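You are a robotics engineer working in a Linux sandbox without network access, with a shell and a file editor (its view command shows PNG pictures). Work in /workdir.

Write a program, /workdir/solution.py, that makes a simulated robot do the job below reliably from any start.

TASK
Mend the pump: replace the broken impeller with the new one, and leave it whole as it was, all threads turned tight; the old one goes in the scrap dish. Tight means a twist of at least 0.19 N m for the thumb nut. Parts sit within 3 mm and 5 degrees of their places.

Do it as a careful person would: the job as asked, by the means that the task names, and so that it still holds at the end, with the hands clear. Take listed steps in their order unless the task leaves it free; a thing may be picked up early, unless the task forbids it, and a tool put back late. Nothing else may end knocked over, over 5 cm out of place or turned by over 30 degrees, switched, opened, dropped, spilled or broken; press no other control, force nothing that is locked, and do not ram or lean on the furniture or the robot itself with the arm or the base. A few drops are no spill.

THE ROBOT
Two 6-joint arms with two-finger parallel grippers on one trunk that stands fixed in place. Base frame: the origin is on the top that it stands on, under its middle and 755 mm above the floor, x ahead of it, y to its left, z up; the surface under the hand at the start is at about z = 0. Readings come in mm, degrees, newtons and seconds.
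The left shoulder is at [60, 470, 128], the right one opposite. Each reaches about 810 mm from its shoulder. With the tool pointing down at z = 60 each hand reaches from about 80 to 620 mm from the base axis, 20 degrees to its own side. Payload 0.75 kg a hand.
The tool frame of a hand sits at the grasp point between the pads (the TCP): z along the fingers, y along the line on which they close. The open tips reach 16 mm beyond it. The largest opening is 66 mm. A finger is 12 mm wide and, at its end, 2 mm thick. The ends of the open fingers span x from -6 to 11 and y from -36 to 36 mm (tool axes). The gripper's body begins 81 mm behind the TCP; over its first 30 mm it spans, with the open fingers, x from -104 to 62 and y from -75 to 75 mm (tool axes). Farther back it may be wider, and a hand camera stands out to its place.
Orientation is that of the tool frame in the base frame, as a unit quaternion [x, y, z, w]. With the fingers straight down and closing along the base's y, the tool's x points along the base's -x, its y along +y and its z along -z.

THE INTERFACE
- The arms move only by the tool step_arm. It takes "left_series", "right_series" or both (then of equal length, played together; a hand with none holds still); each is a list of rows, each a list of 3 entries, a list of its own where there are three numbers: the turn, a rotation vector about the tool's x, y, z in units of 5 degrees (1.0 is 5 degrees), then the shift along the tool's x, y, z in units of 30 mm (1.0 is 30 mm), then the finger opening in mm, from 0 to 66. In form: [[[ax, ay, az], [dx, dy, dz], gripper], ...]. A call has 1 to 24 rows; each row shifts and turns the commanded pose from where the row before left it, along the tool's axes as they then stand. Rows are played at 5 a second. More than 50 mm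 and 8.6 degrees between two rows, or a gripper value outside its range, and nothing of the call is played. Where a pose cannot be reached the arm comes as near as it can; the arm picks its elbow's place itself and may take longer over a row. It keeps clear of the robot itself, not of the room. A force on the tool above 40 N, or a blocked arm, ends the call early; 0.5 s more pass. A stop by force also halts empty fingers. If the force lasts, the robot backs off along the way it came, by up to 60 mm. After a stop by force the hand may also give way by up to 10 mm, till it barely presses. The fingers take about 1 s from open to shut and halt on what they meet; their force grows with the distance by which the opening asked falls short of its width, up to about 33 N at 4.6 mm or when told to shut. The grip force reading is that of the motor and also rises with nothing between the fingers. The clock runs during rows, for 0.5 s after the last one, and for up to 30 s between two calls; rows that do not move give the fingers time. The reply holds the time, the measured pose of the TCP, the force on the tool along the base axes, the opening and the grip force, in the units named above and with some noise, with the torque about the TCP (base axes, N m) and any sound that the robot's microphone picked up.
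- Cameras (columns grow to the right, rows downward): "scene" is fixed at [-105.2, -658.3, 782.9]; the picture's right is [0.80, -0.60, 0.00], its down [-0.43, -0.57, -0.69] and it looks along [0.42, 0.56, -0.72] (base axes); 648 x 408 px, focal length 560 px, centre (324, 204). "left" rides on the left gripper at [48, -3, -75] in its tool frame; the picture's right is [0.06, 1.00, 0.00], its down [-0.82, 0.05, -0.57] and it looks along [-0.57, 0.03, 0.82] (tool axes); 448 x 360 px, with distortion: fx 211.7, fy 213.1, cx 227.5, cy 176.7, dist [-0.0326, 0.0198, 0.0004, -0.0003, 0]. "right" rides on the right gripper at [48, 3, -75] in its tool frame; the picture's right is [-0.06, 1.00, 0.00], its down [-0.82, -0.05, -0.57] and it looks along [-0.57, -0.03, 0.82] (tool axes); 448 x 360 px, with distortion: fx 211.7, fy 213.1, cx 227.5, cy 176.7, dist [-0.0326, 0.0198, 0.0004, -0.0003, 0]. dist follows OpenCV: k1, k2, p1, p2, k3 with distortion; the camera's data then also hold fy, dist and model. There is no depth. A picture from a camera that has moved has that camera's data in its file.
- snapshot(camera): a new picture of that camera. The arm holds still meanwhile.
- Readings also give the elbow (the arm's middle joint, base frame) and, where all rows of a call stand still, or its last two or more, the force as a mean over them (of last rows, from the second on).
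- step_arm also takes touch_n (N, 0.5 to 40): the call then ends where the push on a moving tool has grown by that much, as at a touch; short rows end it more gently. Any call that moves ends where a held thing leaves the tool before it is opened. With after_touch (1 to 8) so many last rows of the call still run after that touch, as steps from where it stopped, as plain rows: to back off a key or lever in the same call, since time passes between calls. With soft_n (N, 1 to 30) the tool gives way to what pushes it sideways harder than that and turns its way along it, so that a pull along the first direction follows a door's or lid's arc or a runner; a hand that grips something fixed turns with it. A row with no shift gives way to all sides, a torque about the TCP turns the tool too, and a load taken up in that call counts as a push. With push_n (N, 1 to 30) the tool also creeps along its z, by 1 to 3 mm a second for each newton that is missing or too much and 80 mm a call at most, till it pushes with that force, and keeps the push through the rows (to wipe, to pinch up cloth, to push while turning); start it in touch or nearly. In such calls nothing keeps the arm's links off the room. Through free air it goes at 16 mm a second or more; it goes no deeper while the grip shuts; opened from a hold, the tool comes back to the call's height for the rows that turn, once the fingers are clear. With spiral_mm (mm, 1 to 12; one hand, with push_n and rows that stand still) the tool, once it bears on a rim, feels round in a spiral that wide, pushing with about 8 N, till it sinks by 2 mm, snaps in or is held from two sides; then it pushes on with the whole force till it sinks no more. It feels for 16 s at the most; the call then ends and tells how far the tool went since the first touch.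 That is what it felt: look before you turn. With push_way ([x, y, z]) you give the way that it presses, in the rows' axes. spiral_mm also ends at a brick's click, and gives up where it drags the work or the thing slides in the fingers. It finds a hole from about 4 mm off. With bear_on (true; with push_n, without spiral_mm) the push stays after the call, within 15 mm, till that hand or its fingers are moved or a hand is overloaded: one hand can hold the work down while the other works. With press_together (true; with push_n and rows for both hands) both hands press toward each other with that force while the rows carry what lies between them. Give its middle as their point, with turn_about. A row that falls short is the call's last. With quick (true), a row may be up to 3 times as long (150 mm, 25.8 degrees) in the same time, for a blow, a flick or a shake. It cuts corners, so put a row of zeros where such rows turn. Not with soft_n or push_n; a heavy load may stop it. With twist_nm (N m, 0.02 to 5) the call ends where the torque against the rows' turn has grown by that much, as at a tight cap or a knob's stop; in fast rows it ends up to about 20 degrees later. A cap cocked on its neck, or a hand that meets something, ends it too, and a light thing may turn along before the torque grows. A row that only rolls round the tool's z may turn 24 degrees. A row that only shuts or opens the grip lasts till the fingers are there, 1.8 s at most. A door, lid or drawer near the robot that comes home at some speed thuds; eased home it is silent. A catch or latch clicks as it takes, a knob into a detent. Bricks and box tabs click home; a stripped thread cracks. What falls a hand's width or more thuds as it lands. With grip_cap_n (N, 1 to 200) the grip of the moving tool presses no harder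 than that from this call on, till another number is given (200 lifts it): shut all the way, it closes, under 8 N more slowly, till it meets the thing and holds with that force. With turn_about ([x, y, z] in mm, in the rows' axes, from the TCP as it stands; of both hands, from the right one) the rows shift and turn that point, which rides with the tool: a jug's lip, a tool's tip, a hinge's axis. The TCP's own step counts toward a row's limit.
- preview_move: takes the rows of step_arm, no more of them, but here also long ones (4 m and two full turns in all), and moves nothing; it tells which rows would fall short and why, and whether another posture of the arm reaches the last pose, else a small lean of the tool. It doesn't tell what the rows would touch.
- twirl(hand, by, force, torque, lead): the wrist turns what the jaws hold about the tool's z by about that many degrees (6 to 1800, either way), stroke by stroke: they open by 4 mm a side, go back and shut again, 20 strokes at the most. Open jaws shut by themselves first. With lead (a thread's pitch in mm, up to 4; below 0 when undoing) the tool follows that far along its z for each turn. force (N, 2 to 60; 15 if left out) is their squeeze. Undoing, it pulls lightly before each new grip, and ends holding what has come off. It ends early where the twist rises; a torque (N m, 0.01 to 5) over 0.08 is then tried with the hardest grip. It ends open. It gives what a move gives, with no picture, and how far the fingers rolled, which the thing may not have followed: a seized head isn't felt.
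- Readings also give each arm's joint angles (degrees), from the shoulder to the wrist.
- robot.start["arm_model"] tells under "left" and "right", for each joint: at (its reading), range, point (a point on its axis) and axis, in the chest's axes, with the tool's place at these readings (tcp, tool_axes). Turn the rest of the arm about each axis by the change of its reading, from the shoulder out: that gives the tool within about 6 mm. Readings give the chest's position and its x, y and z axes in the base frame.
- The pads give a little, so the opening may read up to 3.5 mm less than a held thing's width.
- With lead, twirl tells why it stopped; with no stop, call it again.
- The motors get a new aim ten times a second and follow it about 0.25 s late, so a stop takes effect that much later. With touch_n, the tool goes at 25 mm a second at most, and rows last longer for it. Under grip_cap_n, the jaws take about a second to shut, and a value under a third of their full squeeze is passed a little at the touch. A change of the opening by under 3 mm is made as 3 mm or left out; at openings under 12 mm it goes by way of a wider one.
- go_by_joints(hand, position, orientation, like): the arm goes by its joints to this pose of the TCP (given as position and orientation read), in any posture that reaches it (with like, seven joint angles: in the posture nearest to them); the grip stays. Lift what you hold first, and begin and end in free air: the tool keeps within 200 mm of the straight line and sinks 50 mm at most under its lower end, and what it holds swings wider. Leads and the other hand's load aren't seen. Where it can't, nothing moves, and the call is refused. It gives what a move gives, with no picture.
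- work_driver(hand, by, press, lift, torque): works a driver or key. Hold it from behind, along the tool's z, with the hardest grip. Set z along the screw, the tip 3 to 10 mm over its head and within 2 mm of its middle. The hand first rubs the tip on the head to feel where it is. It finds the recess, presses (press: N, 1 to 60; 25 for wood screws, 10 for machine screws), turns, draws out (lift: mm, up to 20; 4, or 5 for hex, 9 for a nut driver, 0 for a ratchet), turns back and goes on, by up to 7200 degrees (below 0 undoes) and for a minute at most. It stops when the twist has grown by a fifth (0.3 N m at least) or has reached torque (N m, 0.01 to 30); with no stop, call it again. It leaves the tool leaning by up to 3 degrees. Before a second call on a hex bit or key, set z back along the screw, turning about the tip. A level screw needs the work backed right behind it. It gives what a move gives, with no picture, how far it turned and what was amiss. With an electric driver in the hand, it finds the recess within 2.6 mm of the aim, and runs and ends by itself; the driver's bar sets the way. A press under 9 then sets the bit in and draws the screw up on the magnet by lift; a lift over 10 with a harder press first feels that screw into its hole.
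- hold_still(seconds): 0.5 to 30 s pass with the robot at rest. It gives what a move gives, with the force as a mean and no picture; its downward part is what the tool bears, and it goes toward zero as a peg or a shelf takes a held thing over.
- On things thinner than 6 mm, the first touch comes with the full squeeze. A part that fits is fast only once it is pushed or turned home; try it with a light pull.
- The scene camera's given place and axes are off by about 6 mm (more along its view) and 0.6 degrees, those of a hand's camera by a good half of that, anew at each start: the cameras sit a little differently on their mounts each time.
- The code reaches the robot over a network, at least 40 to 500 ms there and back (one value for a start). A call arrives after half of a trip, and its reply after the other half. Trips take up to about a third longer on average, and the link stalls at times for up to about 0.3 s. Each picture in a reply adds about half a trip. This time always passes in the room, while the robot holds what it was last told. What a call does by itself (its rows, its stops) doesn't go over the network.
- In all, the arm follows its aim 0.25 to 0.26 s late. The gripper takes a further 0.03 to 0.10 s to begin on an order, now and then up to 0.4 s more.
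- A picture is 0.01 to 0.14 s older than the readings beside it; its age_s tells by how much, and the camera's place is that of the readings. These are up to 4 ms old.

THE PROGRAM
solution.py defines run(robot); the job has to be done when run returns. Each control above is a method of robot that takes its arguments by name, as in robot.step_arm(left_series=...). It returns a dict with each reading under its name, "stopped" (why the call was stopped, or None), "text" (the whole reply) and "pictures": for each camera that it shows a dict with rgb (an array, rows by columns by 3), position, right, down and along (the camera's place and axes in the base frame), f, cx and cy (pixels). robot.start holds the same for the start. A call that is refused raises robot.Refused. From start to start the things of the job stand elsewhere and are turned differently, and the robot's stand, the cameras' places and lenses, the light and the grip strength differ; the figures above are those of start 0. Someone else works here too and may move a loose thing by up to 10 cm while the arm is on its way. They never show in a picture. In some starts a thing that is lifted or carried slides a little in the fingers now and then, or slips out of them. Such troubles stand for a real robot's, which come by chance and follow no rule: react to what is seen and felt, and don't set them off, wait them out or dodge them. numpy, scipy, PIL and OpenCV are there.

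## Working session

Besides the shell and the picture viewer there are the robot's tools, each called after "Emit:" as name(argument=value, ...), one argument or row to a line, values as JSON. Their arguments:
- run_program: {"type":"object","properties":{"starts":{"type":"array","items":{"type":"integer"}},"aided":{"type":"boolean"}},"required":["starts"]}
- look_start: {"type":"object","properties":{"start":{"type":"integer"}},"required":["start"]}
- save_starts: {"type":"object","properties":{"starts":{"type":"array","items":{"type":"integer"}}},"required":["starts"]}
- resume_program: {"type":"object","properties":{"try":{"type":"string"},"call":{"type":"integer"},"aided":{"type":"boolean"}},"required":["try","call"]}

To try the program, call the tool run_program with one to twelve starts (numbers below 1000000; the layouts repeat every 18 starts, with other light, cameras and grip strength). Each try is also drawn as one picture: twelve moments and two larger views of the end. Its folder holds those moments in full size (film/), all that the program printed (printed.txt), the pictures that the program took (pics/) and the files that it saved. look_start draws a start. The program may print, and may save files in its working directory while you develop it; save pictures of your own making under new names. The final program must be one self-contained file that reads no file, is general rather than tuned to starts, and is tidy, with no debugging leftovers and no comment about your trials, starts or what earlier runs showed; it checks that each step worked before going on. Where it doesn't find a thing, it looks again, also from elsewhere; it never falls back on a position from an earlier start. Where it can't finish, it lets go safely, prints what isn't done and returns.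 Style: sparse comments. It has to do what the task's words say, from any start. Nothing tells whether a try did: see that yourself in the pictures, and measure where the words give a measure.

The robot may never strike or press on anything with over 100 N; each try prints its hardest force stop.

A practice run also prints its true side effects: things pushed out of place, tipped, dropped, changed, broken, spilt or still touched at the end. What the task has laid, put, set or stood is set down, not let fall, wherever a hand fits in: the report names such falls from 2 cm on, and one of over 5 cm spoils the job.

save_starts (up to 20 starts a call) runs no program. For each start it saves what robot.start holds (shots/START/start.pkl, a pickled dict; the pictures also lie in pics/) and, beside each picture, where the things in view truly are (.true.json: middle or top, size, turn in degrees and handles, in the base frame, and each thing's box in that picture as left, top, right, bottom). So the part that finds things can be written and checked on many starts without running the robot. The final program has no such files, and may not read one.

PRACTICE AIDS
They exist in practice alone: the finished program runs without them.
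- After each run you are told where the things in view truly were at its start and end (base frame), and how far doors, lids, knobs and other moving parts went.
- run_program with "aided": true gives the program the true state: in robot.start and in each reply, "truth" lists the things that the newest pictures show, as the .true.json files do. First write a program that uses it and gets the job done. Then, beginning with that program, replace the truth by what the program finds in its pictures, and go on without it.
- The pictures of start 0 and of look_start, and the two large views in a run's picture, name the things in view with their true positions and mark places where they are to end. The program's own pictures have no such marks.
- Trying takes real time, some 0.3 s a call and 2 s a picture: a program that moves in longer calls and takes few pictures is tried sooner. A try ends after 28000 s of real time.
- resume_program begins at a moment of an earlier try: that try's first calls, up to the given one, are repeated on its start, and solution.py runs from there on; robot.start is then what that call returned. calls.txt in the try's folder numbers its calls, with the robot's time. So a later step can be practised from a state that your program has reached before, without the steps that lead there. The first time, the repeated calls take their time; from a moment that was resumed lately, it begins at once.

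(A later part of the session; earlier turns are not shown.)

```bash
cd /workdir/runs && sed -n '/CHECKPOINT 2 /,$p' 022_start14/log.txt | grep -v " pump \|over seat\|CHECKPOINT\|corners\|settled" | sed 's/|Fz.*//' | cut -c1-190 | head -150
```

```text
113 187 r probe -0.04 
122 201 r probe -0.04 
126 208 r parted thumb nut 181 0.83 13.49 0.65 
126 208 r park thumb nut [360 -300 0.] 
129 216 r in hand thumb nut 70 0.97 [-0.3 0.7 -1. 0 -0.1 0.] 67 0.95 [-0.5 0.7 -1. 0.2 -1.3 0.] 
132 222 r sunk 3 [2.28 -0.36 -0.11 0.31 -0.21 0.08] 
179 302 r probe -0.07 
187 315 r probe -0.04 
191 321 r parted thumb nut 237 0.96 15.0 0.21 
191 321 r park thumb nut [380 -360 0.] 
192 325 r TROUBLE the thumb nut was DROPPED 
193 325 r LOST [323.66 -111.45 162.27] mot 361 -105 52 -60 0; imp 285 119 16 -143 0; hou 359 -106 90 -60 0; nut 369 -302 8 -59 0; nut 195 -92 8 88 0; nut 365 -157 104 -60 0 
200 340 r recognised thumb nut 0.0 [-30 -30.] 4:90/-150 2:90/15 -2:50/-45 at [313. -132.1 10.6] nut 369 -302 8 -59 0; nut 195 -92 8 88 0; nut 365 -157 104 -60 0 
208 357 r sweep 0.78 [187. -92. 0.] 0.28 [532. -59. 0.] 0.14 [202. -92. 0.] -0.10 [529. -74. 0.] -0.25 [553. -197. 0.] 
214 369 r recognised thumb nut 0.92 [2. 2.] 56:0/0 27:50/-105 23:50/-30 at [189.7 -91.5 0.] nut 369 -302 8 -59 0; nut 195 -92 8 88 0 
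214 369 r found thumb nut 115 0.78 [-0.51 0.34 0.07 0.02] [189.15 -91.12 0.08] 
214 369 r plans 56 0.54 
214 369 r pinch thumb nut 0.03 [190.05 -87.74 22.88] axis [0 0 -1.] [71.22 19.46 104.98 -0.43 54.05 -2.07] 
221 382 r seen 64.65 [0 0 -0.7] 
223 387 r at [0.26 0.48 -0.58 -0.24 0.1 0.07] 
224 388 r take thumb nut [3.92 0.12 22.24] 
226 392 r lay thumb nut 0 0.26 lean 0 heading 120 [365. -365. 0.] 10.82 120 
233 406 r sunk 6 [2.3 0.91 -3.31 0.15 -0.65 -0.29] 
244 425 r recognised thumb nut 0.98 [2. 2.] 74:0/0 38:180/180 35:50/-165 at [367. -364. -1.] nut 369 -302 8 -59 0; nut 373 -366 8 142 0 
244 425 r found thumb nut 111 0.75 [0.17 0.4 0.84 0.01] [367.17 -363.6 -0.15] 
253 440 r park thumb nut [380 -360 0.] 
255 443 r in hand thumb nut 70 0.99 [-0.3 0.8 -0.3 0.1 -0.2 -0.] 66 0.93 [-0.4 0.8 -0.7 0.4 -2.1 -0.] 
258 449 r sunk 3 [0.48 -0.06 -0.45 -0.22 -0.28 0.08] 
305 529 r probe -0.03 
313 542 r probe -0.05 
317 548 r parted thumb nut 286 0.92 14.72 0.18 
317 548 r park thumb nut [350 -415. 0.] 
319 556 r TROUBLE the thumb nut was DROPPED 
320 556 r LOST [357.29 -258.92 149.36] mot 361 -106 52 -60 0; imp 285 119 16 -143 0; hou 359 -107 90 -60 0; cap 361 -106 83 -60 0; nut 369 -302 8 -59 0; nut 386 -362 8 -158 0; nut 489 -169 1
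331 573 r recognised thumb nut 0.0 [-30 -30.] -10:90/-15 -12:90/180 -14:90/45 at [309.9 -295.1 17.6] nut 369 -302 8 -59 0; nut 386 -362 8 -158 0; nut 489 -169 11 96 48 
339 592 r sweep 0.32 [481. -168. 0.] 0.10 [315. -163. 56.] 0.01 [299. -161. 56.] 0.01 [490 -180 0.] -0.10 [541. -261. 0.] 
345 603 r recognised thumb nut 0.44 [2. 2.] 36:50/150 14:50/-75 11:50/-150 at [489.5 -170.1 6.1] nut 369 -302 8 -59 0; nut 386 -362 8 -158 0; nut 489 -169 11 96 48 
350 618 r recognised 23:50/150 10:0/0 8:50/-90 at [489.5 -170.1 5.1] 
350 618 r plans 2 3.65 
350 618 r pinch thumb nut 50.0 [482.53 -166.06 24.57] axis [0.22 -0.13 -0.97] [41.11 36.26 77.03 -16.35 61.16 79.65] 
358 633 r seen 52.71 [2.1 1.4 -0.7] 
360 637 r at [-0.18 0.41 -1.44 0.19 -0.05 -0.17] 
361 638 r take thumb nut [-3.43 -0.3 19.55] 
363 643 r lay thumb nut 0 0.95 lean 36 heading 60 [350 -415. 0.] 9.21 125 
370 657 r sunk 6 [0.81 0.38 -2.34 -0.07 0 0.02] 
381 677 r recognised thumb nut 0.98 [0 2.] 78:0/0 40:180/180 38:50/-165 at [351. -413. -1.] nut 369 -302 8 -59 0; nut 386 -362 8 -158 0; nut 357 -415 8 -143 0 
381 677 r found thumb nut 110 0.75 [-0.08 0.18 0.59 0.] [350.92 -412.82 -0.4] 
391 693 r park thumb nut [350 -415. 0.] 
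393 696 r in hand thumb nut 66 0.94 [-0.2 0.6 0.2 0.1 -0.2 0.] 66 0.91 [-0.2 0.7 -0.3 0.7 -1.9 0.] 
396 702 r sunk 3 [1.65 0.08 -0.52 0.1 -0.25 0.17] 
406 716 r take housing [2.19 -0.33 65.02] 
408 718 r parted housing 69 0.96 23.54 0.47 
409 721 r park housing [290 -525. 0.] 
411 726 r in hand housing 272 0.83 [0.8 0.9 -0.4 0 0.4 -0.1] 269 0.83 [0.8 1. -1.1 -0.1 0.2 -0.1] 
414 732 r sunk 3 [1.59 -0.52 -0.49 -0.29 -0.38 -0.05] 
430 754 l sunk 6 [0.97 -0.99 -2.11 -0.57 -0.19 -0.03] 
431 756 l pressed [3.59 -4.12 -2.45 -2.13 -0.82 0.45] 
441 771 r take shaft cap [2.26 0.12 18.86] 
443 776 r parted shaft cap 238 0.79 33.16 0.28 
448 777 r park shaft cap [400 -455. 0.] 
450 792 r in hand shaft cap 30 1.0 [0.2 0.8 0 0 -0.1 -0.] 29 1.0 [-0.2 0.8 0.8 0 -0.2 -0.] 
451 795 r TROUBLE the shaft cap was DROPPED 
452 795 r LOST [402.32 -455.45 44.78] mot 361 -106 52 -60 0; imp 285 119 16 -143 0; hou 295 -527 34 -124 0; cap 383 -464 7 -134 180; nut 369 -302 8 -59 0; nut 386 -362 8 -158 0; nut 357 -417
462 813 r recognised shaft cap 0.96 [-26. -6.] 56:180/163 39:0/-17 27:90/-60 at [377.3 -461.4 14.] cap 383 -464 7 -134 180 
467 825 r recognised 53:180/163 36:0/-17 16:90/-60 at [377.3 -461.4 13.] 
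467 825 r plans 122 93.72 
467 825 r pinch shaft cap 180.0 [377.72 -451.31 14.8] axis [-0.02 -0.62 -0.79] [23.7 18.35 119.63 -37.68 64.54 -39.48] 
474 841 r seen 57.04 [0 -1.4 0.] 
479 849 r at [0.13 0.35 1.4 0.1 0.45 -0.4] 
480 850 r take shaft cap [6.32 0.02 8.98] 
482 855 r lay shaft cap 90 2.08 lean -50 heading 200 [330 -645. 0.] 6.54 99 
489 874 r sunk 3 [0.43 0.27 1.02 -0.29 -0.11 -0.18] 
499 890 r recognised shaft cap 0.95 [4. 0.] 29:90/-75 29:90/30 27:90/-165 at [332.2 -637.2 9.] cap 339 -647 7 -69 90 
504 903 r recognised 26:90/30 24:90/-150 21:0/0 at [328.9 -648.5 7.] 
504 903 r plans 16 3.43 
504 903 r pinch shaft cap 90.0 [343.79 -639.93 14.8] axis [-0.53 -0.31 -0.79] [-15.56 25.49 106.84 -27.16 76.19 -30.99] 
512 919 r seen 18.25 [-0.7 0 3.5] 
516 925 r at [0.29 -0.17 -0.13 -0.39 0.11 0.14] 
517 927 r take shaft cap [8.83 0.37 16.75] 
519 931 r lay shaft cap 0 1.71 lean -50 heading 200 [330 -645. 0.] 0.28 99 
525 948 r sunk 0 [1.72 -0.29 2.91 -0.3 -0.11 0.07] 
534 962 r recognised shaft cap 0.98 [0 0.] 59:180/180 42:0/0 30:90/-75 at [330 -645. 13.] cap 335 -647 7 177 180 
539 976 r recognised 57:180/180 40:0/0 18:90/-105 at [330 -645. 13.] 
539 976 r plans 151 92.95 
539 976 r pinch shaft cap 180.0 [340.15 -645. 14.8] axis [-0.62 0 -0.79] [-23.51 30.42 97.75 -14.65 85.96 -16.58] 
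547 994 r seen 56.07 [-1.4 0 -0.7] 
557 1007 r at [2.74 -0.73 1.8 -0.44 -0.33 0.1] 
558 1008 r take shaft cap [8. 0.78 10.72] 
560 1013 r lay shaft cap 90 2.33 lean -50 heading 200 [330 -645. 0.] 0.2 99 
568 1031 r sunk 6 [0.58 -0.22 -1.85 -0.18 -0.2 0.04] 
577 1046 r recognised shaft cap 0.95 [4. 4.] 30:90/-75 30:90/15 28:90/-165 at [331.2 -633.2 9.] cap 338 -643 7 -70 90 
582 1059 r recognised 25:90/15 24:90/-165 23:0/0 at [327.2 -642.8 8.] 
582 1059 r plans 16 3.19 
582 1059 r pinch shaft cap 90.0 [343.8 -638.37 15.8] axis [-0.59 -0.16 -0.79] [-18.77 28.21 101.61 -20.57 82.03 -23.74] 
590 1075 r seen 24.5 [-0.7 0.7 1.4] 
593 1080 r at [0.11 0.67 -0.22 0 0.08 0.22] 
594 1082 r take shaft cap [9.05 -0.55 16.72] 
596 1086 r lay shaft cap 0 1.92 lean -50 heading 200 [330 -645. 0.] 0.35 99 
603 1104 r sunk 3 [0.76 0.94 1.45 -0.22 0.01 0.02] 
612 1119 r recognised shaft cap 0.98 [0 2.] 58:180/180 41:0/0 28:90/-75 at [330 -643. 13.] cap 335 -646 7 177 180 
617 1132 r recognised 55:180/180 38:0/0 17:90/-105 at [330 -643. 13.] 
617 1132 r plans 151 92.95 
617 1132 r pinch shaft cap 180.0 [340.15 -643. 14.8] axis [-0.62 0 -0.79] [-23.27 30.3 97.97 -14.51 85.91 -16.37] 
625 1151 r seen 53.73 [0 0 2.1] 
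632 1160 r at [0.09 0.19 0.46 0.37 0.02 -0.41] 
633 1162 r take shaft cap [6.67 -0.27 8.08] 
635 1166 r lay shaft cap 90 1.98 lean -50 heading 200 [330 -645. 0.] 0.21 99 
642 1184 r sunk 3 [0.99 0.47 0.76 -0.37 -0.01 -0.04] 
651 1199 r recognised shaft cap 0.96 [0 4.] 30:90/15 29:90/-75 29:90/-165 at [324.2 -641.8 7.] cap 335 -643 7 -70 90 
656 1213 r recognised 30:90/-165 29:90/15 24:0/0 at [336.8 -639.2 8.] 
656 1213 r plans 16 4.57 
656 1213 r pinch shaft cap 90.0 [320.2 -643.63 15.8] axis [0.59 0.16 -0.79] [-55.56 4.56 141.93 65.07 38. 56.52] 
663 1226 r seen 26.06 [2.1 0.7 -0.7] 
668 1234 r at [0.59 0.65 0.7 -0.1 -0.05 0.03] 
669 1234 r take shaft cap [7.69 0.47 16.8] 
671 1239 r lay shaft cap 0 1.98 lean -50 heading 20 [330 -645. 0.] 0.18 99 
678 1258 r sunk 3 [0.41 -0.13 1.45 -0.25 -0.45 0.26] 
688 1279 r recognised shaft cap 0.95 [-2. 2.] 41:0/0 31:180/180 26:90/-105 at [329. -644. 0.] cap 334 -647 7 43 0 
688 1279 r found shaft cap 80 0.98 [0.04 -0.38 -1.4 0.02] [329.04 -644.38 -1.39] 
692 1287 r take shaft cap [2.75 -0.58 18.52] 
693 1289 r park shaft cap [400 -455. 0.] 
695 1292 r in hand shaft cap 30 1.0 [-0.7 0.7 0 0 0 0.] 30 1.0 [-0.6 0.8 -0.1 0.1 0.3 0.] 
699 1299 r sunk 6 [1.68 1.27 -1.6 0 -0.51 -0.05] 
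711 1316 r take broken impeller [2.32 -0.41 22.42] 
713 1319 r parted broken impeller 189 0.96 34.59 0.19 
719 1330 r dish [-2.33 0.91] 
721 1334 r in hand broken impeller 52 0.79 [0.5 0.4 0 -0.1 0.1 -0.1] 64 0.93 [0.9 0.7 -0.8 -2. 0.1 0.8] 
724 1340 r sunk 3 [1.32 1.24 0.06 0.2 -0.11 -0.28] 
732 1354 r dish [0.96 -1.15] 
737 1361 r recognised broken impeller 0.94 [-2. 0.] 126:0/-9 14:180/-169 4:129/135 at [228.5 -343. 4.] imp 285 119 16 -143 0; imp 234 -344 14 -99 0 
737 1361 r found broken impeller 157 0.89 [0.13 0.36 -0.22 0.48] [228.63 -342.67 3.79] 
737 788 l relay [195. 60 6.] 
746 1384 l recognised new impeller 0.97 [0 2.] 145:0/35 22:180/-105 -3:112/0 at [276.5 109.7 6.] imp 285 119 16 -143 0; imp 234 -344 14 -99 0 
746 1384 l found new impeller 162 0.96 [-0.05 0.05 -0.22 -0.34] [276.42 109.8 5.79] 
752 1396 l take new impeller [2.57 -0.09 22.66] 
755 1401 l in hand new impeller 33 0.35 [-0.7 0.2 0 0 0 -0.] 42 0.38 [-0.3 3.1 -2.2 -8.6 -1.5 2.8] 
758 1406 l sunk 3 [0.39 -0.99 -0.45 -0.43 -0.03 -0.05] 
770 1427 r recognised new impeller 0.83 [6. 4.] 142:0/-14 40:180/-154 -6:112/-105 at [199.4 66.8 8.] imp 205 65 16 167 0; imp 234 -344 14 -99 0 
770 1427 r found new impeller 176 0.98 [-0.34 -0.24 -0.98 1.81] [199.07 66.6 7.03] 
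775 1438 r take new impeller [2.05 0.43 23.] 
778 1444 r in hand new impeller 80 0.96 [1.2 0.8 0 -0.2 0 0.4] 77 0.95 [1.3 0.9 -0.4 -0.6 -0.6 0.1] 
782 1451 r dipped new impeller [0 0.] [-0.27 0.22 0.49 -0.2 0.16] 
783 1458 r STOP stopped in row 6 (right hand): it sank and bears again, or is held from two sides; the com 
783 1458 r spiral -27.36 right joints allow a turn about the tool's z of: [150.0, -190.0] | the right tool went since the first touch: [0.2, -0.2, -27.8] | stopped in row 6 (right hand): it 
785 1460 r sunk 3 [-0.22 0.07 0.23 0.07 -0.01 0.23] 
798 1481 r recognised shaft cap 0.97 [-2. 0.] 39:0/-18 29:180/162 27:90/-60 at [400.8 -453.7 -1.] cap 406 -456 7 57 0 
798 1481 r found shaft cap 77 0.94 [-0.05 0.25 0.3 0.01] [400.8 -453.47 -0.69] 
802 1489 r take shaft cap [2.93 0.15 18.25] 
805 1495 r in hand shaft cap 28 0.96 [-0.6 0.7 0 0 0 -0.] 28 0.96 [-0.6 0.8 0 0 -0.1 -0.] 
817 1511 r dipped shaft cap [0 0.] [-0.06 -0.51 -7.45 -0.78 0.64] 
```

```bash
cd /workdir/runs && sed -n '/CHECKPOINT 7 /,$p' 022_start3/log.txt | grep -v "corners\|settled" | sed 's/|Fz.*//' | cut -c1-170 | head -170
```

```text
=== CHECKPOINT 7 call 428 time 695.6 put the broken impeller in the scrap dish
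430 700 r pump 329 0.83 [-0.35 0.11 -0.39 0.13 0.04 -0.02] 
430 700 r over seat broken impeller 27 0.58 9.75 
437 708 r take broken impeller [1.82 0.16 23.19] 
439 710 r parted broken impeller 194 0.95 33.31 0.2 
445 723 r dish [-2.64 -1.2] 
447 726 r in hand broken impeller 54 0.81 [-0.1 -1. 0 -0.2 0.2 2.4] 68 0.97 [0.1 -0.9 -0.5 -1.9 0.7 0.5] 
450 732 r sunk 3 [0.68 1.19 -0.3 0.02 -0.08 0.02] 
458 745 r dish [0.6 0.26] 
463 751 r recognised broken impeller 0.97 [-2. -2.] 130:0/-16 18:180/-176 7:129/135 at [263.2 -353.8 4.] imp 294 134 16 -9 0; imp 268 -354 14 -106 0 
463 751 r found broken impeller 158 0.9 [-0.5 -0.51 0.26 -0.45] [262.72 -354.31 4.27] 
=== CHECKPOINT 8 call 463 time 751.0 bring the new impeller within reach
463 654 l relay [200 60 6.] 
471 769 l recognised new impeller 0.99 [0 2.] 134:0/-10 21:180/-130 -6:112/-150 at [289.3 127. 6.] imp 294 134 16 -9 0; imp 268 -354 14 -106 0 
471 769 l found new impeller 155 0.92 [0.09 0.03 -0.18 0.3] [289.35 127.07 5.83] 
475 778 l take new impeller [3.4 0.02 21.9] 
478 782 l in hand new impeller 36 0.37 [-1.3 0.1 0 0 0 0.4] 43 0.43 [-0.6 1.1 -2.1 -3.4 -0.5 1.6] 
481 787 l sunk 3 [-0.15 -0.93 -0.36 -0.19 -0.07 -0.16] 
=== CHECKPOINT 9 call 486 time 795.9 fit the new impeller
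494 808 r recognised new impeller 0.87 [0 2.] 151:0/-15 29:180/-155 -7:112/15 at [199.9 64. 6.] imp 205 63 16 -14 0; imp 268 -354 14 -106 0 
494 808 r found new impeller 170 0.98 [0 -0.7 1.68 1.41] [199.89 63.3 7.69] 
501 820 r take new impeller [1.81 0.02 21.7] 
504 825 r pump 213 0.91 [0.26 -0.34 0.18 -0.1 -0.17 -0.1] 
504 825 r in hand new impeller 20 0.24 [-1. 0.1 0 -0.1 0 2.] 95 0.94 [-2.1 -0.6 -2.4 -0.4 -0.5 -0.6] 
509 832 r dipped new impeller [0 0.] [-0.25 0.02 -7.81 -1.31 0.68] 
512 836 r sunk 3 [-0.42 0.37 0.69 -0.08 0.05 0.02] 
517 846 r pump 412 0.93 [-0.41 0 0.22 -0.05 0.1 -0.06] 
517 846 r over seat new impeller 57 0.85 1.49 
=== CHECKPOINT 10 call 517 time 845.9 fit the shaft cap
523 855 r recognised shaft cap 0.95 [0 2.] 41:0/-26 30:180/154 28:90/-45 at [381.7 -503.9 -1.] cap 386 -503 7 -30 0 
523 855 r found shaft cap 77 0.92 [-0.1 -0.23 -1.01 -0.] [381.6 -504.13 -2.] 
528 862 r take shaft cap [2.51 -0.26 18.38] 
531 869 r pump 289 0.9 [-0.12 0.11 -0.23 0.03 -0.11 0.04] 
531 869 r in hand shaft cap 27 0.93 [-0.4 -0.6 0 0 0 -0.] 27 0.93 [-0.6 -0.6 0.3 -0.2 -0.5 -0.] 
535 876 r dipped shaft cap [0 0.] [0.21 -0.22 -7. -1.14 0.46] 
536 877 r pushed 10 [0.64 0.06 0.67] False 
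537 879 r pushed 16 [0.24 -0.05 -0.43] True 
537 879 r pushed 22 [0.24 -0.05 -0.43] True 
543 884 r pump 424 0.94 [0.11 -0.07 0.12 -0.03 0.09 -0.03] 
543 884 r over seat shaft cap 33 1.0 0.43 
=== CHECKPOINT 11 call 543 time 884.4 fit the housing
548 894 r found housing 501 0.96 [-0.14 0.11 -0.18 0.01] [259.64 -593.76 0.09] 
552 901 r take housing [3.52 -0.09 64.97] 
556 909 r pump 149 0.83 [-0.09 -0.42 -0.13 0.08 0.07 -0.23] 
556 909 r in hand housing 207 0.67 [-1.2 -0.8 -0.2 0 -0.3 -0.1] 210 0.66 [-1.2 -0.7 -0.7 0 -0.5 -0.1] 
562 918 r dipped housing [0 0.] [0.12 1.45 -8.64 -1.41 0.58] 
565 922 r sunk 3 [-0.41 0.17 -0.17 0.17 -0.06 0.11] 
570 927 r pump 451 0.93 [-0.16 0.38 0.18 -0.03 -0.24 0.23] 
570 927 r over seat housing 252 0.95 0.12 
=== CHECKPOINT 12 call 570 time 926.6 turn a thumb nut tight
576 937 r recognised thumb nut 0.99 [0 0.] 56:0/-29 29:180/151 27:50/-60 at [398. -389. 0.] nut 403 -388 8 -121 0; nut 446 -433 8 -78 0; nut 321 -479 8 -138 0 
576 937 r found thumb nut 108 0.73 [-0.02 0.31 -0.7 0.08] [397.97 -388.72 -0.69] 
588 958 r pump 285 0.93 [-0.2 0.17 0.33 -0.24 0.06 0.19] 
588 958 r in hand thumb nut 37 0.5 [0.2 -0.5 -1.7 -0.1 0.2 -0.] 60 0.81 [-1.3 -0.7 0.1 0 -0.8 0.] 
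592 964 r dipped thumb nut [0 0.] [0 0 -1.11 -0.15 -0.07] 
596 970 r parted thumb nut 250 0.89 5.13 0.6 
596 970 r started -1.29 False 
600 977 r pump 289 0.93 [-0.12 -0.02 0 -0.01 -0.04 -0.05] 
600 977 r in hand thumb nut 58 0.79 [0 0 -0.2 0 0 -0.] 58 0.8 [-0.3 0 -0.1 0.1 -1. 0.] 
606 985 r dipped thumb nut [0 0.] [0.23 0.95 -1.12 -0.2 0.03] 
610 991 r parted thumb nut 247 0.88 5.18 0.58 
610 991 r started -1.17 False 
614 998 r pump 288 0.94 [0.05 -0.05 0.04 -0.04 0.02 0.01] 
614 998 r in hand thumb nut 60 0.83 [0 0 -0.1 0 0 0.] 60 0.83 [-0.4 0 0.1 0.2 -1.6 0.] 
619 1006 r dipped thumb nut [1.3 0.] [0.55 -0.19 -1.07 -0.05 -0.01] 
623 1012 r parted thumb nut 247 0.89 5.34 0.58 
623 1012 r started -1.24 False 
627 1019 r pump 283 0.93 [-0.04 0.21 0.06 0.05 0.01 0.05] 
627 1019 r in hand thumb nut 61 0.84 [0 0 -0.1 0 0 0.] 62 0.86 [-0.2 0 -0.1 0 -0.9 -0.] 
631 1025 r dipped thumb nut [-1.3 0.] [0.12 0.16 -2.06 -0.63 0.15] 
635 1031 r parted thumb nut 245 0.86 0.44 1.01 
635 1031 r started -3.35 True 
642 1046 r pump 401 0.88 [1.46 -1.7 -0.34 0.34 0.32 -0.82] 
642 1046 r over seat thumb nut 60 0.76 4.01 
681 1134 r STOP stopped in row 11 (right hand): the torque grew by the amount asked; the commanded pose is 
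681 1134 r down 0.0 118.32 [0.06 0.08 0.07 0.03 0.07] 
694 1145 r twists 0.35 [0.26 0.35 0.33 0.37 0.45] 
700 1151 r pump 465 0.94 [3. -0.54 -0.32 0.22 -0.07 -0.43] 
700 1151 r over seat thumb nut 58 0.97 0.01 
=== CHECKPOINT 13 call 700 time 1151.1 turn a thumb nut tight
706 1160 r recognised thumb nut 0.0 [-30 -30.] -3:90/45 -3:50/180 -5:0/-38 at [317.5 -484.1 17.6] nut 281 -137 104 7 0; nut 446 -433 8 -78 0; nut 321 -479 8 -138 0 
714 1177 r sweep 0.85 [439. -434. 0.] 0.19 [439. -419. 0.] 0.14 [424. -431. 0.] 0.10 [454. -434. 0.] 0.07 [430 -446. 0.] 
720 1192 r recognised thumb nut 0.98 [2. 2.] 65:0/0 31:180/180 30:50/-150 at [441.1 -433.4 -2.] nut 281 -137 104 7 0; nut 446 -433 8 -78 0; nut 321 -479 8 -138 0 
720 1192 r found thumb nut 114 0.76 [-0.26 0.5 1.09 0.] [440.89 -432.93 -0.9] 
729 1209 r take thumb nut [-0.39 0.71 24.06] 
734 1226 r pump 299 0.91 [-0.2 -0.04 0.34 -0.49 -0.05 0.11] 
734 1226 r in hand thumb nut 37 0.5 [0.2 -0.4 -2.2 -0.1 0.2 -0.] 61 0.83 [-2.1 -0.6 0.5 0.4 -1.4 0.] 
734 1226 r park thumb nut [395. -390 0.] 
739 1239 r in hand thumb nut 60 0.81 [0 0 -0.3 0.1 -0.2 0.] 61 0.81 [0.4 0 -1. 0.1 -0.6 0.] 
743 1245 r sunk 6 [-0.05 0.24 -2.04 0.08 -0.17 -0.06] 
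746 1249 r TROUBLE the thumb nut doesn't go on 
756 1262 r recognised thumb nut 0.99 [0 0.] 58:0/-29 31:180/151 28:50/165 at [395. -389.7 -2.] nut 281 -137 104 7 0; nut 399 -389 8 -28 0; nut 321 -479 8 -138 0 
756 1262 r found thumb nut 104 0.7 [-0.63 -0.04 1.06 0.61] [394.39 -389.77 -0.93] 
768 1283 r pump 301 0.92 [0.08 0.39 0.01 0.01 0.02 -0.] 
768 1283 r in hand thumb nut 39 0.51 [0.2 -0.5 -1.5 -0.1 0.2 0.] 57 0.78 [-0.8 -0.7 0 -0.6 1.4 0.] 
773 1290 r dipped thumb nut [0 0.] [0.1 0.87 -0.28 0.23 0.05] 
777 1296 r parted thumb nut 196 0.86 -0.11 0.67 
777 1296 r started -3.04 True 
784 1311 r pump 398 0.84 [-0.57 0.59 0.61 0.05 -0.16 0.57] 
784 1311 r over seat thumb nut 69 0.93 3.41 
809 1357 r take thumb nut [-0.32 0.7 24.63] 
825 1401 r STOP stopped in row 15 (right hand): the torque grew by the amount asked; the commanded pose is 
825 1401 r down 0.0 148.16 [0.01 0.04 0 0.03 0.01] 
837 1412 r twists 0.3 [0.19 0.27 0.33 0.36] 
843 1417 r pump 417 0.81 [0.03 -1.65 -0.32 0.14 -0.01 -1.09] 
843 1417 r over seat thumb nut 67 0.92 0.41 
=== CHECKPOINT 14 call 843 time 1416.8 turn a thumb nut tight
849 1426 r recognised thumb nut 0.98 [0 0.] 56:0/-45 23:180/135 22:50/150 at [316. -480.2 -2.] nut 281 -138 104 7 0; nut 211 -85 104 79 0; nut 321 -479 8 -138 0 
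849 1426 r found thumb nut 111 0.74 [-0.21 0.51 1.15 0.16] [315.76 -479.66 -0.84] 
859 1445 r TROUBLE the thumb nut was DROPPED 
860 1445 r LOST [280.78 -322.52 135.51] mot 229 -133 52 -95 0; imp 228 -133 66 -96 0; hou 227 -134 90 -94 0; nut 281 -138 104 7 0; nut 211 -85 104 79 0; nut 289 -339 12 -
871 1462 r recognised thumb nut 0.99 [4. -18.] 76:0/117 44:50/105 36:50/165 at [283.8 -338.5 3.] nut 281 -138 104 7 0; nut 211 -85 104 79 0; nut 289 -339 12 -173 0 
871 1462 r found thumb nut 102 0.75 [-0.15 -0.51 0.46 -0.] [283.63 -339.03 3.47] 
871 1462 r plans 56 2.41 
871 1462 r pinch thumb nut 0.01 [283.88 -338.91 26.76] axis [0.23 0.12 -0.97] [31.18 -11.9 147.2 -2.36 27.76 7.39] 
878 1475 r seen 76.81 [0 0 0.] 
880 1479 r at [0.08 0.82 0.47 0.14 0.2 0.28] 
881 1480 r take thumb nut [6.8 -0.79 22.78] 
883 1484 r lay thumb nut 0 0.89 lean -14 heading 160 [395. -390 0.] 4.12 119 
890 1500 r sunk 6 [-0.29 -0.42 -2.2 -0.14 0.12 0.34] 
901 1518 r recognised thumb nut 0.98 [0 0.] 69:0/0 32:180/180 29:50/-150 at [396. -391. -2.] nut 281 -138 104 7 0; nut 211 -85 104 79 0; nut 401 -391 8 -42 0 
901 1518 r found thumb nut 111 0.75 [-0.23 0 0.46 -0.] [395.77 -391. -1.53] 
920 1553 r pump 340 0.95 [0.05 0.35 -0.4 -0.35 0.21 0.18] 
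920 1553 r in hand thumb nut 39 0.52 [0.3 -0.7 -2.5 -0.1 0.2 -0.] 62 0.83 [-1.8 -0.7 0 0 -0.7 -0.] 
920 1553 r park thumb nut [395. -390 0.] 
925 1566 r in hand thumb nut 65 0.86 [0 0.1 -0.2 0.1 -0.2 0.] 67 0.88 [0 0 -0.5 0.6 -1.6 0.] 
929 1573 r sunk 6 [0.58 0.2 -1.71 -0.08 -0.08 -0.18] 
932 1576 r TROUBLE the thumb nut doesn't go on 
942 1590 r recognised thumb nut 0.99 [-2. 0.] 59:0/-29 30:180/151 23:50/-60 at [394.6 -389.8 -2.] nut 281 -138 104 7 0; nut 211 -85 104 79 0; nut 399 -389 8 15 0 
942 1590 r found thumb nut 111 0.74 [-0.09 0.17 1.15 0.03] [394.51 -389.66 -0.84] 
954 1611 r pump 348 0.94 [0.06 0.18 0.27 -0.02 0.02 0.01] 
954 1611 r in hand thumb nut 36 0.48 [0.2 -0.6 -2.3 -0.1 0.2 0.] 62 0.83 [-0.6 -0.5 -0.8 -1.7 3. 0.] 
959 1618 r dipped thumb nut [0 0.] [-2.24 0.42 -1.37 -0.38 0.48] 
963 1624 r parted thumb nut 217 0.87 0.63 0.8 
963 1624 r started -4.41 True 
970 1639 r pump 465 0.87 [-1.19 -3.84 -0.47 0.28 0.01 -1.66] 
970 1639 r over seat thumb nut 54 0.91 4.92 
1010 1724 r STOP stopped in row 10 (right hand): the torque grew by the amount asked; the commanded pose is 
1010 1724 r down 0.55 115.74 [0 0.01 -0.03 0.07 -0.02] 
1017 1730 r twists 0.3 [0.35 0.34] 
1023 1735 r pump 467 0.9 [-0.31 -1.52 0.05 0.21 -0.06 0.36] 
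1023 1735 r over seat thumb nut 69 0.95 0.53 
=== CHECKPOINT 15 call 1023 time 1735.3 check the work
1025 1737 r pump 416 0.9 [-0.17 -0.07 -0.27 0.04 -0.04 -0.01] 
1025 1737 r over seat thumb nut 59 0.88 0.16 
1027 1739 r pump 454 0.91 [0.22 -0.03 0.16 -0.05 0.02 0.04] 
1027 1739 r over seat thumb nut 49 0.82 0.43 
1029 1740 r pump 482 0.9 [-0.28 -0.14 0.07 0.01 0.05 0.02] 
1029 1740 r over seat thumb nut 63 0.86 1.36 
1031 1741 r pump 475 0.88 [0 0.03 -0.04 -0.02 -0.02 -0.] 
1031 1741 r over seat thumb nut 62 0.85 1.22 
1041 1752 r STOP stopped in row 2 (right hand): the torque grew by the amount asked; the commanded pose is 
1041 1752 r down 1.22 -9.55 [] 
1043 1753 r twists 0.33 [0.34 0.39] 
1049 1759 r pump 469 0.91 [0.21 0.53 -0.05 0.06 0.02 -0.5] 
1049 1759 r over seat thumb nut 69 0.87 1.79 
1049 1759 r TROUBLE the thumb nut isn't tight 
1051 1760 r pump 415 0.9 [-0.17 0.05 -0.05 -0.07 -0.04 -0.02] 
1051 1760 r over seat thumb nut 57 0.9 0.07 
1053 1762 r pump 460 0.9 [-0.09 0.01 0.17 0.01 -0.04 0.05] 
1053 1762 r over seat thumb nut 50 0.79 0.58 
1055 1763 r pump 468 0.9 [-0.12 -0.02 -0.03 0.02 0.07 -0.03] 
1055 1763 r over seat thumb nut 65 0.89 1.32 
1057 1764 r pump 465 0.89 [0.39 0.14 -0.13 -0.01 -0.03 -0.02] 
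1057 1764 r over seat thumb nut 66 0.88 1.16 
1067 1775 r STOP stopped in row 2 (right hand): the torque grew by the amount asked; the commanded pose is 
1067 1775 r down 1.16 -10.51 [] 
1070 1777 r twists 0.33 [0.29 0.43 0.4] 
1076 1782 r pump 468 0.91 [0.07 0.11 0.11 0.04 0.04 0.06] 
1076 1782 r over seat thumb nut 67 0.88 1.72 
```

```bash
cd /workdir/dev; ls; cat mk.sh; wc -l src/*.py; ls /workdir
```

```text
ba.py
base.py
common.py
e1.py
e2.py
e3.py
e4.py
e5.py
e6.py
e7.py
ed.py
exp1.py
exp10.py
exp11.py
exp12.py
exp13.py
exp2.py
exp3.py
exp4.py
exp5.py
exp6.py
exp7.py
exp8.py
exp9.py
fallen.py
geo.py
kin.py
lib.py
main1.py
main2.py
mk.sh
mont.py
o1.txt
o2.txt
rec.py
src
src_016
src_018
src_e3
src_e4
t1.py
t10.py
t11.py
t12.py
t13.py
t14.pkl
t14.py
t15.py
t16.py
t17.py
t18.py
t19.py
t2.py
t20.py
t21.py
t22.py
t23.py
t24.py
t25.py
t26.py
t27.py
t28.py
t29.py
t3.pkl
t3.py
t30.py
t31.py
t32.py
t33.py
t34.py
t35.py
t36.py
t37.py
t4.py
t40.py
t41.py
t42.py
t43.py
t44.py
t45.py
t5.pkl
t5.py
t6.py
t7.py
t8.py
t9.py
vis.py
#!/bin/bash
# mk.sh [upto] [run/checkpoint]
cd /workdir/dev; (cat src/[a-y]_*.py rec.py; echo "UPTO=${1:-99}; FROM='$2'"; cat ${MAIN:-main1.py}) > ../solution.py; python3 -m py_compile ../solution.py
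   82 src/a_math.py
  232 src/b_arm.py
  301 src/c_vision.py
  128 src/d_parts.py
  191 src/e_hand.py
  832 src/f_job.py
   23 src/g_run.py
 1789 total
__pycache__
dev
pics
runs
shots
solution.py
start0
```

```bash
cd /workdir/dev; cat src/a_math.py src/b_arm.py
```

```text
from contextlib import suppress
from copy import copy
from dataclasses import dataclass
from functools import cache, cached_property, partial
from itertools import combinations, product

import cv2
import numpy as np
from scipy import ndimage
from scipy.optimize import least_squares
from scipy.spatial.transform import Rotation

UP = np.array([0.0, 0.0, 1.0])
DOWN = np.diag([-1.0, 1.0, -1.0])


def rot(vector):
    return Rotation.from_rotvec(vector, degrees=True).as_matrix()


def rotvec(R):
    return Rotation.from_matrix(R).as_rotvec(degrees=True)


def rz(angle):
    return rot(UP * angle)


def frame(p=(0, 0, 0), R=np.eye(3)):
    T = np.eye(4)
    T[:3, :3], T[:3, 3] = R, p
    return T


def inv(T):
    return frame(-T[:3, :3].T @ T[:3, 3], T[:3, :3].T)


def apply(T, points):
    return np.asarray(points, float) @ T[:3, :3].T + T[:3, 3]


def shifted(T, by):
    return frame(T[:3, 3] + by, T[:3, :3])


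def nudge(x):
    return frame(x[:3], rot(x[3:]))


def gap(A, B):
    """Shift (mm) and turn (degrees), along the outer axes, that lead from pose B to pose A."""
    return np.r_[A[:3, 3] - B[:3, 3], rotvec(A[:3, :3] @ B[:3, :3].T)]


def bearing(v):
    return np.degrees(np.arctan2(v[1], v[0]))


def polar(radius, angle):
    return rz(angle)[:, 0] * radius


def wrap(angle, period=360.0):
    return (angle + period / 2) % period - period / 2


def unit(v):
    return v / (np.linalg.norm(v, axis=-1, keepdims=True) + 1e-9)


def tilt(T):
    return np.degrees(np.arccos(np.clip(T[2, 2], -1, 1)))


def upright(T):
    return tilt(T) < 20


def hand_pose(p, heading, lean=0.0):
    """Fingers down, the wrist leaning toward the heading that the camera looks to."""
    return frame(p, rz(heading) @ rot((0, lean, 0)) @ DOWN)
JOINTS = [0, 1, 3, 4, 5, 6]
SHOULDER = np.eye(6)[1]


class Trouble(Exception):
    pass


class Arm:
    """One arm: its calibrated kinematics, and moves that take up the joints' friction."""

    def __init__(self, robot, side):
        self.robot, self.side = robot, side
        model = robot.start["arm_model"][side]
        self.zero = np.array(model["at"])[JOINTS]
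        self.range = np.array(model["range"])[JOINTS]
        chest = frame(robot.start["chest position"], np.array(robot.start["chest axes"]).T)
        self.points = apply(chest, np.array(model["point"])[JOINTS])
        self.axes = unit(np.array(model["axis"])[JOINTS] @ chest[:3, :3].T)
        self.flange = chest @ frame(model["tcp"], rot(rotvec(np.array(model["tool_axes"]).T)))
        self.twists = np.zeros((6, 4, 4))
        for W, axis, point in zip(self.twists, self.axes, self.points):
            W[:3, :3], W[:3, 3] = np.cross(np.eye(3), axis), np.cross(point, axis)
        self.shoulder = self.points[1]
        self.errors, self.snapped = np.zeros(11), False
        self.read(robot.start)
        self.opening, self.aim, self.adrift = self.width, self.q + self.sag(self.q), True

    def links(self, q):
        a = np.radians(q - self.zero)[:, None, None]
        steps = np.eye(4) + np.sin(a) * self.twists + (1 - np.cos(a)) * self.twists @ self.twists
        for k in range(1, 6):
            steps[k] = steps[k - 1] @ steps[k]
        return steps

    def nominal(self, q):
        return self.links(q)[5] @ self.flange

    def jacobian(self, q):
        links = self.links(q)
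        axes = np.einsum("kij,kj->ki", links[:, :3, :3], self.axes)
        points = np.einsum("kij,kj->ki", links[:, :3, :3], self.points) + links[:, :3, 3]
        tcp = (links[5] @ self.flange)[:3, 3]
        return np.vstack([np.radians(np.cross(axes, tcp - points)).T, axes.T])

    def actual(self, q, errors=None):
        """The tool's true pose at joint readings q: joint offsets, base shift and droop."""
        e = self.errors if errors is None else errors
        offsets = e[:6].copy()
        offsets[1:3] += e[9:11] * (self.jacobian(q)[2, 1:3] / 6.0)
        return shifted(self.nominal(q + offsets), e[6:9])

    def solve(self, T, q, forward=None):
        """Joint readings near q that give pose T, or None."""
        forward, q = forward or self.actual, q.copy()
        for _ in range(40):
            miss = gap(T, forward(q))
            if np.abs(miss).max() < 0.005:
                return q
            J = self.jacobian(q)
            step = np.linalg.solve(J.T @ J + 1e-4 * np.eye(6), J.T @ miss)
            q += step * min(1.0, 20.0 / np.abs(step).max())
        return None

    def reach(self, q):
        return np.linalg.norm(apply(self.links(q)[3], self.points[4])[:2] - self.shoulder[:2])

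    def sag(self, q):
        """Degrees that the joints give under the arm's weight."""
        return np.array([0.0, self.reach(q) / 310 - 0.3, 0.46, 0.0, 0.0, 0.0])

    def slack(self, q):
        """Degrees that a joint's aim must lead it by to overcome its friction."""
        return np.array([0.16, self.reach(q) / 570 + 0.32, 0.47, 0.2, 0.24, 0.23])

    def command(self, aim):
        return self.nominal(aim - self.sag(aim))

    def swing(self, point):
        return bearing(point[:2] - self.shoulder[:2])

    def joints_for(self, T):
        side, swing = 1 if self.side == "right" else -1, self.swing(T[:3, 3])
        roll = wrap(swing - bearing(T[:2, 1]) + 90)
        q = self.solve(T, np.array([side * swing, 20.0, 75.0, 0.0, 85.0, side * roll]))
        if q is None:
            return None
        q[5] = wrap(q[5])
        inside = np.all(q > self.range[:, 0] + 2) and np.all(q < self.range[:, 1] - 2)
        return q if inside and q[2] > 17 else None

    def reaches(self, *poses):
        return all(self.joints_for(T) is not None for T in poses)

    def read(self, reply):
        value = lambda name: np.array(reply[f"{self.side}_{name}"], float)
        pose = frame(value("position"), Rotation.from_quat(value("orientation")).as_matrix())
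        rough = value("joint angles")[JOINTS]
        exact = self.solve(pose, rough, self.nominal)
        self.q = rough if exact is None else exact
        self.force, self.torque = value("contact_force"), value("ft_torque")
        self.width, self.squeeze = float(value("grip_width")), float(value("gripper_force"))
        self.snapped |= "snap" in reply["text"].partition("heard:")[2]
        self.reply = reply

    @property
    def pose(self):
        return self.actual(self.q)

    @property
    def position(self):
        return self.pose[:3, 3]

    @property
    def twist(self):
        return -self.torque @ self.nominal(self.q)[:3, 2]

    @property
    def heading(self):
        return bearing(-self.pose[:2, 0])

    def play(self, aims, **options):
        """Plays joint aims as rows; returns why the call stopped, if it did."""
        rows = []
        for start, goal in zip([self.aim] + aims, aims):
            step = gap(self.command(goal), self.command(start))
            n = int(max(np.linalg.norm(step[:3]) / 45, np.linalg.norm(step[3:]) / 8.2)) + 1
            poses = [self.command(q) for q in np.linspace(start, goal, n + 1)]
            for before, after in zip(poses, poses[1:]):
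                step = gap(inv(before) @ after, np.eye(4))
                rows.append([(step[3:] / 5).round(6).tolist(), (step[:3] / 30).round(6).tolist(), float(self.opening)])
        return self.send(rows, aims[-1], **options)

    def send(self, rows, aim, **options):
        for first in range(0, len(rows), 24):
            self.read(self.robot.step_arm(**{f"{self.side}_series": rows[first:first + 24]}, **options))
            if self.reply["stopped"]:
                self.aim, self.adrift = self.q, True
                note(self, "STOP", self.reply["stopped"][:90])  #D
                return self.reply["stopped"]
        self.aim = aim
        return None

    def path(self, T, pace, turn, over):
        """Joint angles along the line to pose T, raised to the heights that over gives."""
        goal, start = self.joints_for(T), self.position
        if goal is None:
            raise Trouble("a place is out of reach")
        swing = np.abs(goal - self.q)[3:].max()
        n = int(np.ceil(max(np.linalg.norm(T[:3, 3] - start) / pace, swing / turn, 1)))
        line, rough = np.linspace(start, T[:3, 3], n + 1), np.linspace(self.q, goal, n + 1)
        if over:
            line[:, 2] = over(line)
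        steps = [self.solve(frame(p, self.actual(q)[:3, :3]), q) for p, q in zip(line, rough)]
        steps = [q if exact is None else exact for exact, q in zip(steps, rough)]
        rise = [steps[0]] * 3 if line[0, 2] > start[2] + 3 else []
        drop = [steps[-1], goal] if line[-1, 2] > T[2, 3] + 0.1 else []
        return rise + steps[1:] + drop

    def move(self, T, pace=25.0, turn=7.5, rest=1, over=None):
        steps = self.path(T, pace, turn, over)
        way, aims = np.zeros(6), []
        for before, q in zip([self.q] + steps, steps):
            way = np.clip(way + (q - before) / 0.15, -1, 1)
            aims.append(q + way * self.slack(q))
        return self.play(aims + aims[-1:] * rest)

    def rise(self, by, pace=10.0):
        return self.move(shifted(self.pose, UP * by), pace)

    def grip(self, opening):
        self.opening = opening
        self.play([self.aim])

    def relax(self):
        self.play([self.q])

    def push(self, force, **options):
        if not self.play([self.aim] * 6, push_n=force, **options):
            self.aim, self.adrift = self.nodded(self.q + SHOULDER * self.slack(self.q), force / 2), True

    def settle(self, T, within=0.7, height=1.5, tries=8):
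        """Nudges the joints that stick short of pose T, the stiff ones only where it must."""
        scale, extra = np.array([within, within, height, 1.0, 1.0, 1.0]), np.zeros(6)
        for k in range(tries):
            miss = gap(T, self.pose) / scale
            if max(np.hypot(*miss[:2]), *np.abs(miss[2:])) < 1:
                break
            stiff = 0.5 if np.abs(miss[2:5]).max() > 1 else 30.0
            cost = np.diag([3.0, stiff, stiff, 0.7, 0.7, 0.3])
            step = np.linalg.lstsq(np.vstack([self.jacobian(self.q) / scale[:, None], cost]), np.r_[miss, np.zeros(6)])[0]
            way, before = np.clip(step / 0.08, -1, 1), self.q
            extra *= extra * way > 0
            self.play([self.q + 1.1 * step + way * (self.slack(self.q) - 0.09) + extra] * 2)
            stuck = way * (self.q - before) < 0.4 * np.abs(step)
            extra = np.clip(extra + stuck * way * (0.04 + 0.15 * self.slack(self.q)), -0.6, 0.6)
        self.tally = getattr(self, "tally", []) + [k]  #D
        if k > 5: note(self, "settled", k, gap(T, self.pose))  #D

    def nodded(self, q, down):
        """The joints with the shoulder alone turned so that the tool sinks this far."""
        return q - SHOULDER * down / self.jacobian(q)[2, 1]

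    def dip(self, z):
        """Lowers the tool to this height by the shoulder alone, which keeps it from straying sideways."""
        start, down = self.q + SHOULDER * self.slack(self.q), self.position[2] - z
        self.play([self.nodded(start, part) for part in np.linspace(0, down, max(int(down / 1.5), 0) + 2)] + [self.nodded(start, down)])

    def sink(self, T):
        """Lowers the tool to pose T and on till it stalls; returns how high above T that is."""
        if self.position[2] > T[2, 3] + 8:
            self.move(shifted(T, UP * 4), pace=5)
        for depth in (0, 3, 6, 9):
            before = self.position[2]
            self.move(shifted(T, -UP * depth), pace=2)
            if before - self.position[2] < 1.8 and self.position[2] > T[2, 3] - depth + 2:
                break
        note(self, "sunk", depth, gap(self.pose, T))  #D
        return self.position[2] - T[2, 3]

    def roll(self, angle, step=23.5, **options):
        """Turns the last joint alone, to this reading."""
        n = int(abs(angle - self.aim[5]) / step) + 1
        rows = [[[0, 0, float(angle - self.aim[5]) / n / 5], [0, 0, 0], float(self.opening)]] * n
        return self.send(rows, np.r_[self.aim[:5], angle], **options)

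    def reset(self):
        """In free air, commands the present pose outright, so that the command is known again."""
        aim, T = self.q, self.command(self.q)
        self.read(self.robot.go_by_joints(hand=self.side, position=T[:3, 3].tolist(), like=list(self.reply[f"{self.side}_joint angles"]),
                                          orientation=Rotation.from_matrix(T[:3, :3]).as_quat().tolist()))
        self.aim, self.adrift = aim, False
```

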